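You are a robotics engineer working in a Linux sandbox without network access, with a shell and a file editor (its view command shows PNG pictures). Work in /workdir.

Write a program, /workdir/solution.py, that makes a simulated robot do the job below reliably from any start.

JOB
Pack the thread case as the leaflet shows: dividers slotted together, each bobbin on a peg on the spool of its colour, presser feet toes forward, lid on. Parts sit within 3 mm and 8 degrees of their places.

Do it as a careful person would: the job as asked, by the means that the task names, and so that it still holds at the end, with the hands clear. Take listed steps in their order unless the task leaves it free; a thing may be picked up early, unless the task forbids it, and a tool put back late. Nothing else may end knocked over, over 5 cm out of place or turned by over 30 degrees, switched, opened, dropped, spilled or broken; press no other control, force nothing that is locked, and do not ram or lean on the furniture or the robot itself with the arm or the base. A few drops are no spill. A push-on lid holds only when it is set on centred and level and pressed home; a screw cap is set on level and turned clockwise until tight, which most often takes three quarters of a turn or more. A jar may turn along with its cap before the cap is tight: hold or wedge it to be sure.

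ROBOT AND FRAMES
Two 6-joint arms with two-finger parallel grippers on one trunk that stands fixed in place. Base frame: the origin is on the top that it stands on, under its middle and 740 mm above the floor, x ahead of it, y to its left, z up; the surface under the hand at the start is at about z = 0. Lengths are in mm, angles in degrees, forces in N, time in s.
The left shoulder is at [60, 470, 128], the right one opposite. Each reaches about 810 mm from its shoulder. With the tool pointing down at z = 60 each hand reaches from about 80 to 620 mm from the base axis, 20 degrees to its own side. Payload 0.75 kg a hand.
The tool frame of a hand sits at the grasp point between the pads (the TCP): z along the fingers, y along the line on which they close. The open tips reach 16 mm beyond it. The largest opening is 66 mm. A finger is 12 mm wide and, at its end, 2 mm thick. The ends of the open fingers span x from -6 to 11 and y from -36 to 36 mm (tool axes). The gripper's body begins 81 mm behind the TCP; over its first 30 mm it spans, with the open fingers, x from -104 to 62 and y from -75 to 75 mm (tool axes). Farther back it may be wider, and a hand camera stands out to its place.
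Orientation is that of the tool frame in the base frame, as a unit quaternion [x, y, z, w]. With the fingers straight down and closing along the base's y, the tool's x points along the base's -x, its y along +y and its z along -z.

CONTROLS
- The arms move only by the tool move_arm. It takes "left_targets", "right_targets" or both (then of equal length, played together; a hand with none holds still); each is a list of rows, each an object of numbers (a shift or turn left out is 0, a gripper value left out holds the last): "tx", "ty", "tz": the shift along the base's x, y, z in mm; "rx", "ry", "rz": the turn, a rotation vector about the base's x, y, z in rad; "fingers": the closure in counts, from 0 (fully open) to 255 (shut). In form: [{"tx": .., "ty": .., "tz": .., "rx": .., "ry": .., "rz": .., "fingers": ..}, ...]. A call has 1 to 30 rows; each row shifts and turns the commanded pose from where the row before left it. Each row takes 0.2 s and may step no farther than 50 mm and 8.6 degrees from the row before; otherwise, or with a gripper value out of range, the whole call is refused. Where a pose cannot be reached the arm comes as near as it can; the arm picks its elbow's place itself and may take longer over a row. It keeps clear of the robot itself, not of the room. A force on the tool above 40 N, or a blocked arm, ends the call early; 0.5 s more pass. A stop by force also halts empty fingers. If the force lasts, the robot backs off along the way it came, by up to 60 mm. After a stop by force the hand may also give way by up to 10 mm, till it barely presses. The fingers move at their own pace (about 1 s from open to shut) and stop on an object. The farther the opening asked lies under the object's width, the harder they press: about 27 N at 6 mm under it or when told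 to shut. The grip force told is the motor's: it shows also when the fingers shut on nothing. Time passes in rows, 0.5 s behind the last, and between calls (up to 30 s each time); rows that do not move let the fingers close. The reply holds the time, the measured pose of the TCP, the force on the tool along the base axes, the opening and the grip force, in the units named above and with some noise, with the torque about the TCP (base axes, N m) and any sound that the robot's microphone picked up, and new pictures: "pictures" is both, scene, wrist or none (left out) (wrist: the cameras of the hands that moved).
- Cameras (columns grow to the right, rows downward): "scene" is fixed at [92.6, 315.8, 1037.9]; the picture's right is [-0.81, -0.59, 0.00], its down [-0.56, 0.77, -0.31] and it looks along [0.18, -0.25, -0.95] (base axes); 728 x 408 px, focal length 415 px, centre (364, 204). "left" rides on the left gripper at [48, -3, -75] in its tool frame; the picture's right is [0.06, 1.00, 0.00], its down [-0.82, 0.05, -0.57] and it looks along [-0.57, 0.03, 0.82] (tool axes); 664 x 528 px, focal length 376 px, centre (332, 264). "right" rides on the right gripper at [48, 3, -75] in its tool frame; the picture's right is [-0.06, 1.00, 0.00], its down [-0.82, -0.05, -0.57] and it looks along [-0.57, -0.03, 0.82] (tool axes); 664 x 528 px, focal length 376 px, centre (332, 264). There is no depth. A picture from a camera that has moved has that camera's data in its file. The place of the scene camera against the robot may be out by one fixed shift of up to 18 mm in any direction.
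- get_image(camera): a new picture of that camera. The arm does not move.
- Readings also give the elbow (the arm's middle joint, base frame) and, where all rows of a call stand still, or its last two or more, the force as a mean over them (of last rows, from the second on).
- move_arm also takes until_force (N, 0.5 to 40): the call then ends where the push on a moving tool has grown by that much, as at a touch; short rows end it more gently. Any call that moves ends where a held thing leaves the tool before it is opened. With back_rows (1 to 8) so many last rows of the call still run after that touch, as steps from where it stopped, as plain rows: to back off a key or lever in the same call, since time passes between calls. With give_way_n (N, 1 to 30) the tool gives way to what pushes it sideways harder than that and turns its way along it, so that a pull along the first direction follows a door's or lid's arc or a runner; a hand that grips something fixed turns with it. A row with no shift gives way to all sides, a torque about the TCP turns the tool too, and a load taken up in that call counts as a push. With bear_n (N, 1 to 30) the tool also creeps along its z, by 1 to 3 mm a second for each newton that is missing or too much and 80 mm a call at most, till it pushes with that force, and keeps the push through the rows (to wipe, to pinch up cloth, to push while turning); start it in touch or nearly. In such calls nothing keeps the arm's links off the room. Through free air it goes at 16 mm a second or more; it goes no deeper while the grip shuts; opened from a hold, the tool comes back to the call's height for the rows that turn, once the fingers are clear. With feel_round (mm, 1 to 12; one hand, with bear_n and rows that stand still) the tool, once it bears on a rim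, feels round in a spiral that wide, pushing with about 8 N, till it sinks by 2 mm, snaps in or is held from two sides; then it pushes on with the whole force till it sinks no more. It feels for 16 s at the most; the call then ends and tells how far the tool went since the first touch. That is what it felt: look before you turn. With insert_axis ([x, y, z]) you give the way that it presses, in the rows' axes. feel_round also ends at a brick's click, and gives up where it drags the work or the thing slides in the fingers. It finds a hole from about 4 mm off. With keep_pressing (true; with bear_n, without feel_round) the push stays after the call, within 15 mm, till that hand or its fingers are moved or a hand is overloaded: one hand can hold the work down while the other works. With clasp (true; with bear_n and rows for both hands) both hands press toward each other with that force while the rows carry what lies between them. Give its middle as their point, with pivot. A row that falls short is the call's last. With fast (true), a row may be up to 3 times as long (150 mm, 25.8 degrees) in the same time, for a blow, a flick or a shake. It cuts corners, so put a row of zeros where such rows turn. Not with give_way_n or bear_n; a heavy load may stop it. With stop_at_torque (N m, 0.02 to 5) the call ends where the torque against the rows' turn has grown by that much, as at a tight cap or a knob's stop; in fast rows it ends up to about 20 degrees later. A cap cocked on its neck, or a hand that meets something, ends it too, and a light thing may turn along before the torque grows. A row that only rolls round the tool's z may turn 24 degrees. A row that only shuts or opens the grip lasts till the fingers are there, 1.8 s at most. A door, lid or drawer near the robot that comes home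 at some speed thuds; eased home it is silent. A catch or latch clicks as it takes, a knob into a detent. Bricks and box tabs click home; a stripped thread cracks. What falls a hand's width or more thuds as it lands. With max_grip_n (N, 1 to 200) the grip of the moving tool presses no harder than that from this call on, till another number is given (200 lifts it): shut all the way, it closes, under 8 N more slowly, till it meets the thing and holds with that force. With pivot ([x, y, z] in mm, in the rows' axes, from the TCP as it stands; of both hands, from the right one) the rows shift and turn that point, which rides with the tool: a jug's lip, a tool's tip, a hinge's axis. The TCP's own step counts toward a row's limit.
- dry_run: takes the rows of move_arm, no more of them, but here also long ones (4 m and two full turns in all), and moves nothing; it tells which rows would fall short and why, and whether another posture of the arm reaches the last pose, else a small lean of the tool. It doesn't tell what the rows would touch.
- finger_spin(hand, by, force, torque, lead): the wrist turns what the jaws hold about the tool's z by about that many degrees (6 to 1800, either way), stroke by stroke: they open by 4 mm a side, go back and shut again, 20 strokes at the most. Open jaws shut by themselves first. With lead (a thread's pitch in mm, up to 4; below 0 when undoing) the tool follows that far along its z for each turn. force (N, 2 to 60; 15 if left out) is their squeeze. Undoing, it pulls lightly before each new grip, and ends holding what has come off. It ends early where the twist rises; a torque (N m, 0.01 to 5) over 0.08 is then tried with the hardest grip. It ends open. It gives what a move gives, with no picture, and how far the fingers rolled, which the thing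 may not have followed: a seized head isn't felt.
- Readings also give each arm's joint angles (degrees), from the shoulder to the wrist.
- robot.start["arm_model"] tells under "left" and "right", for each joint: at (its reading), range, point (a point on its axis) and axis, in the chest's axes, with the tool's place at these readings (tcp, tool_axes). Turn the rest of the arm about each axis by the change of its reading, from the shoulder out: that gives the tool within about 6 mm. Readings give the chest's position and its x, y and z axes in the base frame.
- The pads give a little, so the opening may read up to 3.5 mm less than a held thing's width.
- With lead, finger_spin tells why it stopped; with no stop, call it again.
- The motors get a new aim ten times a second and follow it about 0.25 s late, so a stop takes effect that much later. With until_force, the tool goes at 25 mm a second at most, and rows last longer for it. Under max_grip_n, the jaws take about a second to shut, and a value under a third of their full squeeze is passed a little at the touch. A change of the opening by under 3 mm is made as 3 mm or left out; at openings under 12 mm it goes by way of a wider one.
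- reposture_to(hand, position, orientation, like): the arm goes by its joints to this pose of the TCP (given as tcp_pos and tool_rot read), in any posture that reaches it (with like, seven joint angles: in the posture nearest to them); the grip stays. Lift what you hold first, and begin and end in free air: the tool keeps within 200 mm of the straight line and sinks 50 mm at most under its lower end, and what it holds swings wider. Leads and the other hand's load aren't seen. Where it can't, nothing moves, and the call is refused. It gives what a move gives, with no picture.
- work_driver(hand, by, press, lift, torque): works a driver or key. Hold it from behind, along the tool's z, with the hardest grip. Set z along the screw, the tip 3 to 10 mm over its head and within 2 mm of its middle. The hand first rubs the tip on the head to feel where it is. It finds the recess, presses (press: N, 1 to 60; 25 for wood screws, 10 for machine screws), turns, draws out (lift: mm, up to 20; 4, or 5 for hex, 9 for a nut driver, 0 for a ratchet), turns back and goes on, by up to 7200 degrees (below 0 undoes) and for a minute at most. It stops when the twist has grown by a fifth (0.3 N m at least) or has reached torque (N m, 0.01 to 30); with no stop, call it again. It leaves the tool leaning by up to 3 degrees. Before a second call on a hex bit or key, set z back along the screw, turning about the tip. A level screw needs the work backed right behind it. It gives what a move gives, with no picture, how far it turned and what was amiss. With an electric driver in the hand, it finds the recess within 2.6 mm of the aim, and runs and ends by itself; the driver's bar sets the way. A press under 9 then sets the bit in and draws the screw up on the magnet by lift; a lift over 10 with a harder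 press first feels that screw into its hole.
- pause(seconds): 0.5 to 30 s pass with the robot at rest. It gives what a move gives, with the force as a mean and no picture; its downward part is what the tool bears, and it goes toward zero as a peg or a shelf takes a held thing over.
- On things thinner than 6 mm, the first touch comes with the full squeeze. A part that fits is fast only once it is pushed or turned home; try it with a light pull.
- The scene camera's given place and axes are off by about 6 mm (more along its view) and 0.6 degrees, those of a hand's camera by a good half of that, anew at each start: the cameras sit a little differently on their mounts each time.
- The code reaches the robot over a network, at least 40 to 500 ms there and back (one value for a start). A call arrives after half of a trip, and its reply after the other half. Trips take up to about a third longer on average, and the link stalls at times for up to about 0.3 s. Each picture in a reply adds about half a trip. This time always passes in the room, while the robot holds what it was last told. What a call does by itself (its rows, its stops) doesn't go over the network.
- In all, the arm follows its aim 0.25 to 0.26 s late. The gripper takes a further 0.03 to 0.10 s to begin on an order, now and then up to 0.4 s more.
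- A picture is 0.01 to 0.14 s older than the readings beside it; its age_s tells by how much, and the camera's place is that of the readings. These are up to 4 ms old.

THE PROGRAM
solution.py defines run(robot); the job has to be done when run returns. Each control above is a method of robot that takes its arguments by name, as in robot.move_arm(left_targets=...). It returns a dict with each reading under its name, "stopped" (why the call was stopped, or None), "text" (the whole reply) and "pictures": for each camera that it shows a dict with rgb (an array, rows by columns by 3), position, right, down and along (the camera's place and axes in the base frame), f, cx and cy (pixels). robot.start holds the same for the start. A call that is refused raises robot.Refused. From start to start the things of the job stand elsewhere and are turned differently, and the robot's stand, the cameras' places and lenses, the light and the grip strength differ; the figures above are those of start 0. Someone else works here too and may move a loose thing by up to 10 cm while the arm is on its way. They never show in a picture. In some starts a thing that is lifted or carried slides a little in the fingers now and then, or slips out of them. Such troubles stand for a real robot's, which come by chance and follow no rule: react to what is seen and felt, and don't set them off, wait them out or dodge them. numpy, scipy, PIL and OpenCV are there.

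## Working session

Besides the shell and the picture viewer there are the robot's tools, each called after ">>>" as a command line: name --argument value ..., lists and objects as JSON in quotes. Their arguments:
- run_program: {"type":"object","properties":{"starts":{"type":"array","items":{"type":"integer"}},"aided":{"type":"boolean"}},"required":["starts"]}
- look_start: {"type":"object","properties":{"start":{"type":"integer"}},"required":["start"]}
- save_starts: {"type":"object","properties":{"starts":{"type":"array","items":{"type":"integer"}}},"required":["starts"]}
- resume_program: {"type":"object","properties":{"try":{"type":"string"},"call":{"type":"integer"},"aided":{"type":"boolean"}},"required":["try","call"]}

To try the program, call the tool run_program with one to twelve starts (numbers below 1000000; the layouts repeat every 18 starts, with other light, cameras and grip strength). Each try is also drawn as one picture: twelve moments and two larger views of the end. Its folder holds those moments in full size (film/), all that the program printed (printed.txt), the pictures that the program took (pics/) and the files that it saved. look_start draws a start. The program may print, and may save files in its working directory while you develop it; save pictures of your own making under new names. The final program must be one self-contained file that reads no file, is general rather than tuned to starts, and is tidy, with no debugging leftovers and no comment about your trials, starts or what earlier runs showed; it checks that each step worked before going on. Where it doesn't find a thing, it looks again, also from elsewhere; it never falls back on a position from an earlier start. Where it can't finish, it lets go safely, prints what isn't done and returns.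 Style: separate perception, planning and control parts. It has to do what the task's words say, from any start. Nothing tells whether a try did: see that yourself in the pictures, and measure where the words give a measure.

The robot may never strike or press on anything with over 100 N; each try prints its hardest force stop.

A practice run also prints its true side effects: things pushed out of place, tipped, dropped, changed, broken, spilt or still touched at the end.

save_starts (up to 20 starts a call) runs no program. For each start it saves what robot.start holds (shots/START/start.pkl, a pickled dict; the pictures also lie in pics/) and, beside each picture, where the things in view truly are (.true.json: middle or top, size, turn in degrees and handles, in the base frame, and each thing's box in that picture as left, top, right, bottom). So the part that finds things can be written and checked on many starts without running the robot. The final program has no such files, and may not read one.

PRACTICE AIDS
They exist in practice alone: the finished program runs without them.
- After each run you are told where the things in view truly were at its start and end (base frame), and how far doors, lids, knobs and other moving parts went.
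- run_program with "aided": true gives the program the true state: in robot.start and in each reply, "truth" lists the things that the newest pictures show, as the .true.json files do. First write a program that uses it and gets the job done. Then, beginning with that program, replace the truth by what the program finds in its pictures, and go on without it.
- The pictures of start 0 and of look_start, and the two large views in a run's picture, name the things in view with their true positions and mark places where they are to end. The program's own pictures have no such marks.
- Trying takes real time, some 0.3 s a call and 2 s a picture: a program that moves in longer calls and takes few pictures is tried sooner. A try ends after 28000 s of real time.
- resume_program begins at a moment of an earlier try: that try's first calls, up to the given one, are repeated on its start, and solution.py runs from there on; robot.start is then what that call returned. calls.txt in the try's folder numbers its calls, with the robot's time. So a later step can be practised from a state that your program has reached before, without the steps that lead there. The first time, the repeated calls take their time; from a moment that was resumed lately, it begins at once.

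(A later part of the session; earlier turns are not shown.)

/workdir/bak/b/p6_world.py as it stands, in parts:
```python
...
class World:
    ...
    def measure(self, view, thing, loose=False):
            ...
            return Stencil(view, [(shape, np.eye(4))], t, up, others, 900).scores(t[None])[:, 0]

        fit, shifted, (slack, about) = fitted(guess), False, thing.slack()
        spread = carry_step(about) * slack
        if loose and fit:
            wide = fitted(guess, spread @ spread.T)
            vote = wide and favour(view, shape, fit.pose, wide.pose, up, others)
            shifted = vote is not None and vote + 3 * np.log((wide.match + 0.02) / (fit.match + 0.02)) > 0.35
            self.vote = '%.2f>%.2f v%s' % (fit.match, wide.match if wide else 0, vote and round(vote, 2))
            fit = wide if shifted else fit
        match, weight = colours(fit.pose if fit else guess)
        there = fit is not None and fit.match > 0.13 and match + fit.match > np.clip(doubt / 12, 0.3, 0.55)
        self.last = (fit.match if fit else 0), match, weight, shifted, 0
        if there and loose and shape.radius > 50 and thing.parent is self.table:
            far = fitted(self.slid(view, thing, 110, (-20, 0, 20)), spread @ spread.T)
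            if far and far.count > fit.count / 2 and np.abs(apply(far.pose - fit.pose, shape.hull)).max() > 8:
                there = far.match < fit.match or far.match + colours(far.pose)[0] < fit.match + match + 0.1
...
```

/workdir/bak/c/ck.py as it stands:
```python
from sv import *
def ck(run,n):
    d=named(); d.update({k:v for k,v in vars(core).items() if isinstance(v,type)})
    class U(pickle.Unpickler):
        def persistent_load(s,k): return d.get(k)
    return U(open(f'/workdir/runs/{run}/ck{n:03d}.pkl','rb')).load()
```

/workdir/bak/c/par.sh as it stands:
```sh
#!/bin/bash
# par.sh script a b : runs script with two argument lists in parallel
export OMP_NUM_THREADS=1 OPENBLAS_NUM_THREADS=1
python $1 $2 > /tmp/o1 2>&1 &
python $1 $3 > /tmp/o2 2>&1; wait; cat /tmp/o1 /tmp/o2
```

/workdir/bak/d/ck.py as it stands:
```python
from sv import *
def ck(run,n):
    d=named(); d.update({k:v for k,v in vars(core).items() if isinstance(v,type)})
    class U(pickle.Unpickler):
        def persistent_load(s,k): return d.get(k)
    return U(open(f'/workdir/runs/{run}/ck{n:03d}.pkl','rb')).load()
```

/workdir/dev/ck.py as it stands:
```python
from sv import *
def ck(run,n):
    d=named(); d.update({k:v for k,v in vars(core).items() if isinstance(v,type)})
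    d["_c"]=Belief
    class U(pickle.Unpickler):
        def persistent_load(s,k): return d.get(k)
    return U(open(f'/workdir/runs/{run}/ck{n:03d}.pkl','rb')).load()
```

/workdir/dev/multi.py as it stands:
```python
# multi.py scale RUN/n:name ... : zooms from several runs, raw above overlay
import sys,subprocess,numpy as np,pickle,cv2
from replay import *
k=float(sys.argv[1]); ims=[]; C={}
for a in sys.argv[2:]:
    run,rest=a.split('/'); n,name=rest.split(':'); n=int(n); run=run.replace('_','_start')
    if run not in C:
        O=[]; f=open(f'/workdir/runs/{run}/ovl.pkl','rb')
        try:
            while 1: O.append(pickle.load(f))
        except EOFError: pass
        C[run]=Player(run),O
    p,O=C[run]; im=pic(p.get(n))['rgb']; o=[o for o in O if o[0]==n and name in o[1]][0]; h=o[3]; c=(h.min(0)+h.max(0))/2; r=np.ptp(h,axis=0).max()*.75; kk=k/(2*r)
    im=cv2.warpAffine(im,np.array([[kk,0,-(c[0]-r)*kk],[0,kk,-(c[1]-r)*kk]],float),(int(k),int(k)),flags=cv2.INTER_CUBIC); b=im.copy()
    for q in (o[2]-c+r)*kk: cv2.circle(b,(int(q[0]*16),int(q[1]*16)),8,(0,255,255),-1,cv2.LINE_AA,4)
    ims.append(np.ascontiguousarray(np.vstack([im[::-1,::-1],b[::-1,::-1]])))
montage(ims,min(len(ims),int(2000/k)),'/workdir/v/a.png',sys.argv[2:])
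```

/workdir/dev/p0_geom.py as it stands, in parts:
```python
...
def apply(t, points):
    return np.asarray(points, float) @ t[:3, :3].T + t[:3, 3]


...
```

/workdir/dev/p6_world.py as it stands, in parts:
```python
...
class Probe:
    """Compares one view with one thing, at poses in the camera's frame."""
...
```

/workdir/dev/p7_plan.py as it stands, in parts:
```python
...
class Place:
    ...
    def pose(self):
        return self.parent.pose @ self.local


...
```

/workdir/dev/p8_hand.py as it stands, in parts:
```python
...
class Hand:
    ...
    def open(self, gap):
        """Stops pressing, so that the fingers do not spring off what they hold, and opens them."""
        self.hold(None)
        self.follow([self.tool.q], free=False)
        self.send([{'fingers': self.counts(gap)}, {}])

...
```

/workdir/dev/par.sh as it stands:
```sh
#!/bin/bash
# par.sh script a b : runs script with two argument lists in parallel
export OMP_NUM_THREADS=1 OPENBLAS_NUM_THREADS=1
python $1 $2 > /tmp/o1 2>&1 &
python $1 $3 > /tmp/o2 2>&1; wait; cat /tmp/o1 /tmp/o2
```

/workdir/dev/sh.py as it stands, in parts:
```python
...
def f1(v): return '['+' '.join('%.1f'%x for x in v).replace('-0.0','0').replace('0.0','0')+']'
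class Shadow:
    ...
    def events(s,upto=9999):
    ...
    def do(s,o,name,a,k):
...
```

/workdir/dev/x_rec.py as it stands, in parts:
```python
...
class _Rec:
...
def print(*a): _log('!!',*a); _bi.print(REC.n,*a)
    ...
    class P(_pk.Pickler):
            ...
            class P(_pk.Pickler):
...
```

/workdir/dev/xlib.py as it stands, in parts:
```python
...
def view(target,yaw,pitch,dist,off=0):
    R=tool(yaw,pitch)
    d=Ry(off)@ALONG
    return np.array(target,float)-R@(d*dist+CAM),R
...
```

View /workdir/v/a.png

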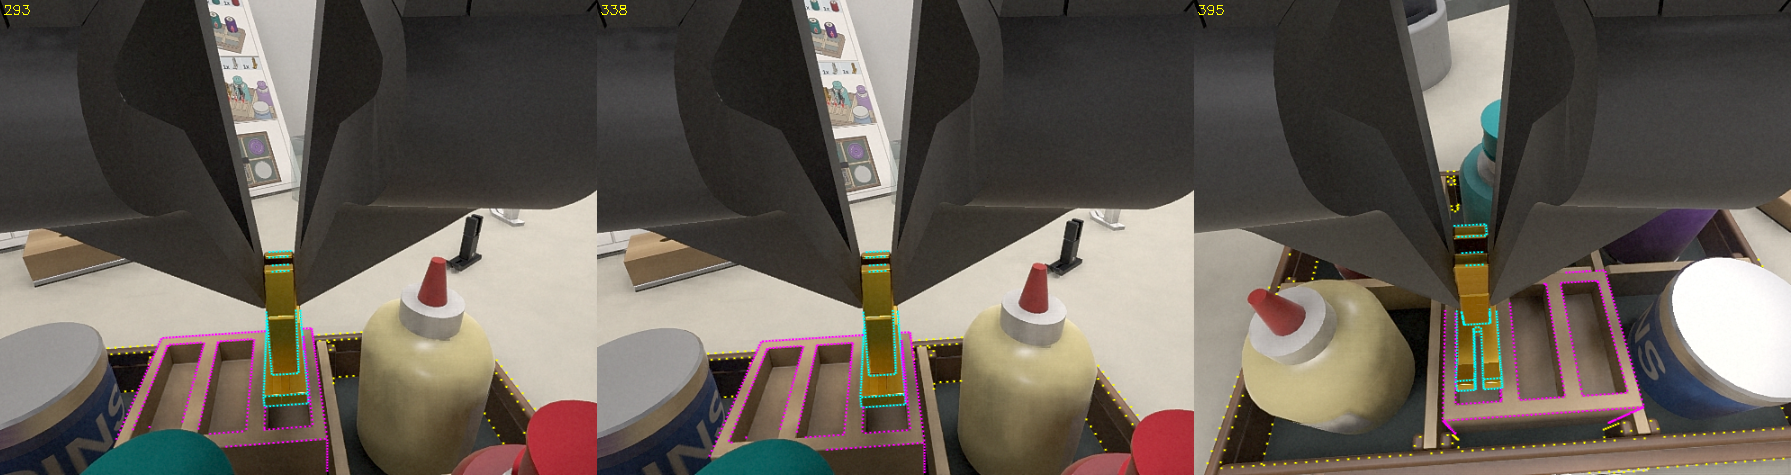

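```bash
cd /workdir/dev && for a in 105:354 97:360 103:362 96:417 97:328 96:282 96:290 103:149 97:160 93:206 98:230 93:46 96:46; do s=${a%:*}; n=${a#*:}; echo "== $a $(awk -v n=$n '$1<=n && /PICK/{l=$0} END{print l}' ../runs/023_start$s/log.txt | cut -d' ' -f3-6,11-20)"; ./lg 023_start$s $((n-2)) $((n-1)) "m case|m long|m short" | cut -c1-110; done
```

```text
== 105:354 gold foot right cost grip [0.0 5.4 20.0] 90 lean 0 to foot block
352 g miss [-.2 -1.0 2.3] F [1.6 2.0 5.4]
353 m gold foot False .54 02 w23 SHIFT .51/97>.54/98 
353 m foot block .49 .72 w13 [.2 0 .3 .1 .1 .1]
353 true-est [-.1 .5 .2]
== 97:360 gold foot right cost grip [0.0 5.4 27.0] 90 lean 15 to foot block
358 g miss [.3 -.3 1.7] F [.8 1.4 2.4]
359 m gold foot False .45 -.24 w29 SHIFT .21/116>.45/103 
359 m foot block .33 .52 w16 [-.2 .3 0 0 -.1 -.7]
359 true-est [-.3 -1.2 1.4]
== 103:362 gold foot right cost grip [0.0 5.4 20.0] 90 lean 8 to foot block
360 g miss [1.1 1.0 2.7] F [1.8 2.2 .5]
361 m gold foot False .27 .11 w29 SHIFT .25/165>.27/258 
361 m foot block .34 .59 w24 [.4 -1.6 0 0 .1 .3]
361 true-est [-.5 -1.0 1.0]
== 96:417 gold foot right cost grip [0.0 5.4 20.0] 0 lean 7 to foot block
415 g miss [2.1 -.3 1.9] F [5.4 10.3 -.4]
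416 m gold foot False .46 -.14 w14 SHIFT .15/183>.46/169 
416 m foot block .36 .67 w17 [1.3 .1 -.1 -.1 0 -.5]
416 true-est [-.8 .3 -.1]
== 97:328 pin tin left cost grip [0.0 0.0 32.0] 0 lean 15 to case
326 g miss [1.5 .3 2.4] F [.7 -.2 5.1]
327 m pin tin .63 .44 w34 [.8 .1 .6 .1 -1.1 0]
== 96:282 purple bobbin left cost grip [0.0 0.0 4.0] 0 lean 30 to peg
280 g miss [0 -.3 1.5] F [2.9 -4.8 4.3]
281 m purple bobbin False .24 03 w27 SHIFT .12/15>.24/164 
281 m purple spool .21 .19 w3 [1.1 .3 0 0 .1 0]
281 m peg .40 .48 w0 [-.4 .1 0 0 -.1 0]
281 true-est [-.2 -.5 2.0]
== 96:290 purple bobbin left cost grip [0.0 0.0 4.0] 0 lean 30 to peg
288 m purple bobbin .28 .14 w30 [0 0 0 .2 -.2 0]
289 m purple bobbin .35 02 w30 [-.1 -.1 0 -.4 .5 0]
289 m purple spool .15 07 w1 [.1 0 0 0 0 0]
289 m peg None 00 00 w0 
289 true-est [.7 -.9 2.4]
== 103:149 peg left cost 6.7 [0.0 0.0 23.7] 0 lean 23 to teal spool
147 g miss [-.9 -.3 2.6] F [-.3 -1.5 6.3]
148 m peg False .71 .96 w29 SHIFT .66/103>.71/102 
148 m teal spool .29 .40 w9 [-.1 -.1 -.1 -.1 .1 0]
148 true-est [.1 -.3 .8]
== 97:160 peg right cost 0.8 [0.0 0.0 23.7] 0 lean 0 to teal spool
158 g miss [1.2 1.0 1.3] F [4.5 9.7 -.6]
159 m peg False .35 .29 w31 SHIFT .24/110>.35/81 
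159 m teal spool .33 .52 w13 SHIFT .29/320>.33/320 [-.4 0 .5 .1 -.5 -.9]
159 true-est [-.1 .3 1.8]
== 93:206 peg left cost 0.3 [0.0 0.0 23.7] 0 lean 0 to purple spool
204 g miss [.2 1.0 1.8] F [3.2 -3.9 5.1]
205 m peg False .33 .32 w31 SHIFT .24/95>.33/102 
205 m purple spool .31 .41 w15 [-.4 .4 .9 0 0 0]
205 true-est [.8 -.1 .8]
== 98:230 peg right cost 1.1 [0.0 0.0 23.7] 0 lean 0 to teal spool
228 g miss [.5 -1.0 .6] F [6.1 10.2 8.8]
229 m peg False .39 .40 w32 SHIFT .35/87>.39/119 
229 m teal spool .28 .47 w16 SHIFT .26/320>.28/320 [.7 .2 .1 .1 -.6 -6.8]
229 true-est [.7 .2 2.4]
== 93:46 long divider left cost grip [0.0 0.0 14.0] 0 lean 0 to case
44 g miss [.8 -1.4 6.7] F [-.8 1.2 7.8]
45 wiggle miss [.6 -1.6 6.7] F [9.7 -13.3 2.5]
== 96:46 long divider left cost grip [0.0 0.0 14.0] 0 lean 7 to case
44 g miss [1.6 -.9 8.2] F [1.1 -.4 10.0]
45 wiggle miss [.6 -1.4 8.0] F [5.6 -9.2 5.0]
```

```bash
cd /workdir/dev && cat sh.py | cut -c1-240
```

```text
# shadow replay: the recorded perception events of a run, through the present code
from ck import *
def things(J): return [J.case,J.lid,J.leaflet,J.block,*J.cans,*J.dividers,*J.pegs,*J.spools,*J.bobbins,*J.feet,*J.holders,J.world.table,J.world,J.handler,J.world.belief,*J.hands,J.world.wall,J]
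def f1(v): return '['+' '.join('%.1f'%x for x in v).replace('-0.0','0').replace('0.0','0')+']'
class Shadow:
    def __init__(s,run,first=None):
        s.run=run; cks=[int(f[-7:-4]) for f in sorted(glob.glob(f'/workdir/runs/{run}/ck*.pkl'))]
        s.n=s.first=max([c for c in cks if c<=(first or 0)] or cks[:1]); s.J=ck(run,s.first); s.W=s.J.world; s.p=Player(run); s.views={}; s.T=things(s.J)
    def truth(s,th,n=None):
        nm={'case':'thread case','peg':'bobbin peg'}.get(th.name,th.name.replace(' foot',' presser foot') if th.name.endswith('foot') else th.name)
        c=[t for t in s.p.L[n or s.n][2].get('truth') or [] if t['name']==nm]; m=apply(th.pose,th.kind.shape.middle)
        return min(c,key=lambda t:np.linalg.norm(t['centre']-m)) if c else None
    def events(s,upto=9999):
        f=open(f'/workdir/runs/{s.run}/events.pkl','rb')
        class U(pickle.Unpickler):
            def persistent_load(u,k): return s.views.get(k[1]) if isinstance(k,tuple) else Place if k=='Place' else s.T[k]
        while 1:
            try: n,o,name,a,k,lost,places=U(f).load()
            except EOFError: return
            if n>upto: return
            if n<=s.first: continue
            s.n=n
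            for t,l,p in zip(s.T,lost,places): t.lost=l; t.place=p
            yield o,name,a,k
    def do(s,o,name,a,k):
        if name=='read': a=(s.p.get(s.n),)
        if name=='hand_view': a[0].picture=s.p.get(s.n)['pictures'][a[0].side]
        if name=='overhead_view': a=(s.p.get(s.n)['pictures']['scene'],)
        try: r=getattr(o,name)(*a,**k)
        except Setback as e: r=e
        if name.endswith('_view'): s.views={n:v for n,v in s.views.items() if n>s.n-25}; s.views[s.n]=s.view=r
        return r
```

```bash
cd /workdir/dev && cat > t.py <<'EOF'
from sh import *
import re
sh0=Probe.shifted; CUR={}
def sh1(P,near):
    r=sh0(P,near); s=CUR['s']
    if r and s.n==CUR['n'] and isinstance(P.thing.parent,Tool):
        R=P.view.camera.pose[:3,:3]; d=apply(r.pose-P.guess,P.shape.hull)@R.T; pl=P.thing.place
        print(s.run[1:3],s.run[9:],s.n,P.thing.name,'h %.0f'%(P.thing.pose-pl.pose)[2,3],'max %.1f'%np.linalg.norm(d,axis=1).max(),'sole',f1(R@(r.pose-P.guess)[:3,3]),'near',f1(R@(near.pose-P.guess)[:3,3]),'%.2f>%.2f'%(near.match,r.match),flush=True)
    return r
Probe.shifted=sh1
jobs=[(f.split('/')[-2],int(l.split()[0])) for f in sorted(glob.glob('/workdir/runs/02[23]_start*/log.txt')) for l in open(f) if re.search(r'False.*SHIFT',l)]
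for run,n in jobs[int(sys.argv[1])::2]:
    try:
        s=Shadow(run,n-1); CUR.update(s=s,n=n)
        for e in s.events(n): s.do(*e)
    except Exception as e: print(run,n,repr(e)[:80])
EOF
./par.sh t.py 0 1 | sort
```

```text
22 73 176 peg h -1 max 8.3 sole [0.3 0.2 5.8] near [-0.2 0.1 -0.8] 0.30>0.38
22 73 410 lid h 75 max 7.1 sole [-1.3 0.3 -6.5] near [-2.1 3.4 -1.8] 0.40>0.51
22 80 421 black foot h 21 max 6.8 sole [-0.2 -0.6 1.2] near [0 0.2 0.6] 0.27>0.36
22 83 442 black foot h 60 max 4.6 sole [-3.9 0.3 1.5] near [-0.5 0 0.3] 0.31>0.39
22 84 425 lid h 74 max 9.0 sole [0.1 -0.9 -8.6] near [-0.4 4.7 -0.2] 0.29>0.67
22 86 321 pin tin h 10 max 3.3 sole [0.6 1.0 -0.3] near [-0.1 -0.1 -0.5] 0.40>0.57
22 86 403 lid h 75 max 4.8 sole [0.1 0.2 -4.7] near [2.3 -1.7 -2.4] 0.50>0.67
22 88 224 peg h -1 max 5.1 sole [-0.3 0 -0.8] near [0.1 0.1 0.6] 0.21>0.27
22 88 297 foot block h 33 max 3.2 sole [0.1 0.1 -3.1] near [-1.0 -0.5 -2.2] 0.38>0.44
22 88 358 gold foot h 19 max 2.0 sole [-0.3 0.3 1.6] near [0 0.1 -0.1] 0.74>0.74
22 88 92 red spool h 45 max 6.5 sole [0.1 0.3 -6.0] near [-0.2 0.9 -1.6] 0.17>0.32
23 103 148 peg h 0 max 3.5 sole [-1.4 -1.3 -2.4] near [0.2 0.3 0.3] 0.66>0.71
23 103 350 gold foot h 60 max 11.6 sole [0.7 1.6 3.0] near [0.2 0.5 0.1] 0.38>0.52
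23 103 361 gold foot h 1 max 13.2 sole [-4.6 -7.8 2.3] near [0.3 0.6 -0.5] 0.25>0.27
23 105 353 gold foot h -0 max 1.9 sole [-1.4 0 -0.9] near [0.4 -0.1 0] 0.51>0.54
23 105 391 black foot h 19 max 3.1 sole [0.1 -2.7 -0.2] near [0 -0.1 -0.1] 0.23>0.36
23 93 205 peg h -1 max 9.4 sole [-2.1 1.0 5.1] near [-0.5 0.2 0.2] 0.24>0.33
23 96 281 purple bobbin h -1 max 17.8 sole [0.3 2.9 11.3] near [0 0 0.4] 0.12>0.24
23 96 416 gold foot h 2 max 12.8 sole [-0.1 2.4 0] near [0.1 0.8 -0.8] 0.15>0.46
23 96 442 white foot h 60 max 2.6 sole [-0.1 0.5 2.4] near [0.1 0 -0.1] 0.28>0.32
23 97 159 peg h -0 max 4.9 sole [-0.9 -0.6 1.0] near [0.2 -0.1 0.4] 0.24>0.35
23 97 350 gold foot h 60 max 16.3 sole [0 8.3 7.3] near [0.1 -0.2 0.2] 0.35>0.55
23 97 359 gold foot h -1 max 25.0 sole [0.2 -20.6 2.7] near [0 0.4 -0.5] 0.21>0.45
23 97 363 gold foot h 64 max 17.5 sole [0 7.1 8.9] near [0.1 -0.5 0.2] 0.37>0.60
23 98 229 peg h -2 max 3.0 sole [-0.3 0.4 2.3] near [0.5 -1.2 -0.8] 0.35>0.39
23 98 301 purple bobbin h 47 max 3.0 sole [0 0.1 -3.0] near [-0.1 0.3 0] 0.08>0.29
```

```bash
cd /workdir/dev && python multi.py 300 023_97/350:gold 023_97/359:gold 023_103/350:gold 023_96/416:gold 023_93/205:peg 023_96/281:bobbin; ./lg 023_start97 350 372 "m case|m long|m short|settle|g miss|block" | cut -c1-100;  ./lg 023_start103 350 354 "m case|m long|m short|settle|g miss|block" | cut -c1-100
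```

```text
350 m gold foot False .55 08 w21 SHIFT .35/164>.55/150 
350 true-est [-.1 -.1 1.2]
351 m gold foot .38 .33 w28 [-.2 .1 -.3 .6 .1 -.4]
352 m gold foot .35 .25 w28 [0 .1 .2 -.1 .1 -.1]
352 true-est [-.3 -.4 1.1]
353 m gold foot .30 .27 w29 [0 0 0 .1 .1 .1]
353 true-est [-.5 -.9 1.1]
359 m gold foot False .45 -.24 w29 SHIFT .21/116>.45/103 
359 true-est [-.3 -1.2 1.4]
360 !! the gold foot does not go home
363 m gold foot False .60 08 w22 SHIFT .37/157>.60/155 
363 true-est [.2 -.9 .6]
364 m gold foot .44 .32 w29 [-.1 .3 -.2 .9 .1 -.2]
365 m gold foot .39 .27 w29 [0 .1 .2 -.1 0 0]
365 true-est [0 -.3 .9]
366 m gold foot .28 .29 w29 [0 0 .1 -.1 0 0]
366 true-est [-.1 -.6 1.2]
370 m gold foot .19 .30 w22 [0 -.7 -.2 -.5 0 0]
370 true-est [.2 -1.5 1.0]
370 opening +14
350 m gold foot False .52 .28 w23 SHIFT .38/217>.52/197 
350 true-est [.5 -.9 .9]
351 m gold foot .37 .33 w26 [-.2 .7 -.7 -.4 .4 .2]
352 m gold foot .39 .27 w26 [.1 -.1 .3 .3 -.2 -.1]
352 true-est [.2 -.6 1.9]
353 m gold foot .37 .15 w26 [0 0 0 0 .2 .1]
353 true-est [0 -.6 1.2]
```

View /workdir/v/a.png

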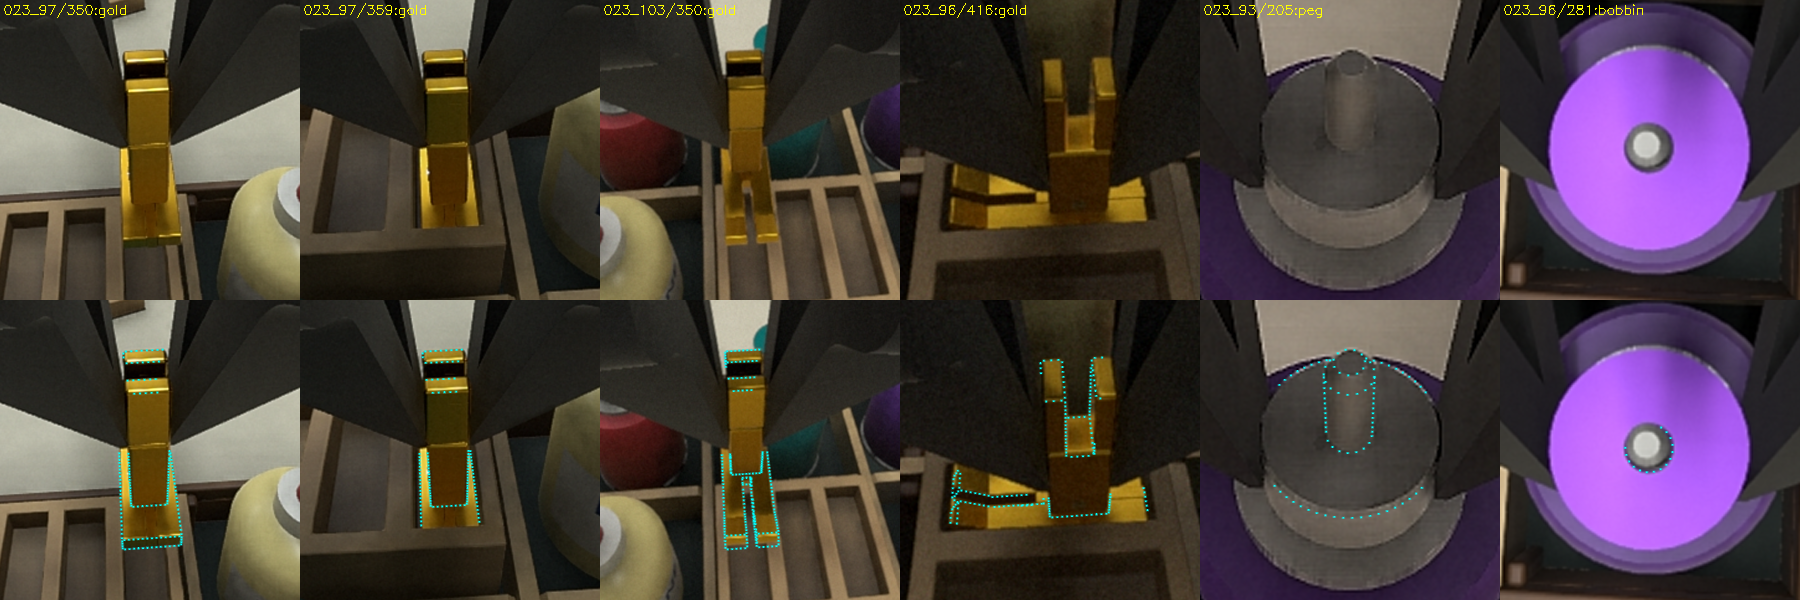

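```bash
cd /workdir && ls dev bak && wc -l dev/p*.py
```

```text
bak:
a
b
c
d
e
f

dev:
__pycache__
build.py
cal.py
ck.py
core.py
dimfit.py
ed.py
ev.py
fing.pkl
fing.py
guard.py
kfit.py
kin.py
lay.py
layouts.pkl
lf.py
lg
mc.py
mcd.py
mkev.py
mont.py
multi.py
p0_geom.py
p1_arm.py
p2_parts.py
p3_edges.py
p4_belief.py
p5_search.py
p6_world.py
p7_plan.py
p8_hand.py
p9_job.py
par.sh
pk.py
plot.py
replay.py
rp.py
rs.py
sfm.py
sfm0.pkl
sfm4.pkl
sh.py
shapes0.py
show.py
sim.py
slides.py
snap.py
st.py
sv.py
t.py
t1.py
t10.py
t11.py
t12.py
t13.py
t14.py
t15.py
t16.py
t17.py
t18.py
t19.py
t2.py
t20.py
t21.py
t22.py
t23.py
t24.py
t25.py
t26.py
t27.py
t27b.py
t28.py
t3.py
t4.py
t5.py
t6.py
t7.py
t8.py
t9.py
x_ev.py
x_fine.py
x_guard.py
x_push.py
x_rec.py
x_survey.py
xlib.py
   175 dev/p0_geom.py
    87 dev/p1_arm.py
   182 dev/p2_parts.py
   225 dev/p3_edges.py
   177 dev/p4_belief.py
   246 dev/p5_search.py
   389 dev/p6_world.py
   271 dev/p7_plan.py
   148 dev/p8_hand.py
   519 dev/p9_job.py
     8 dev/pk.py
    15 dev/plot.py
  2442 total
```

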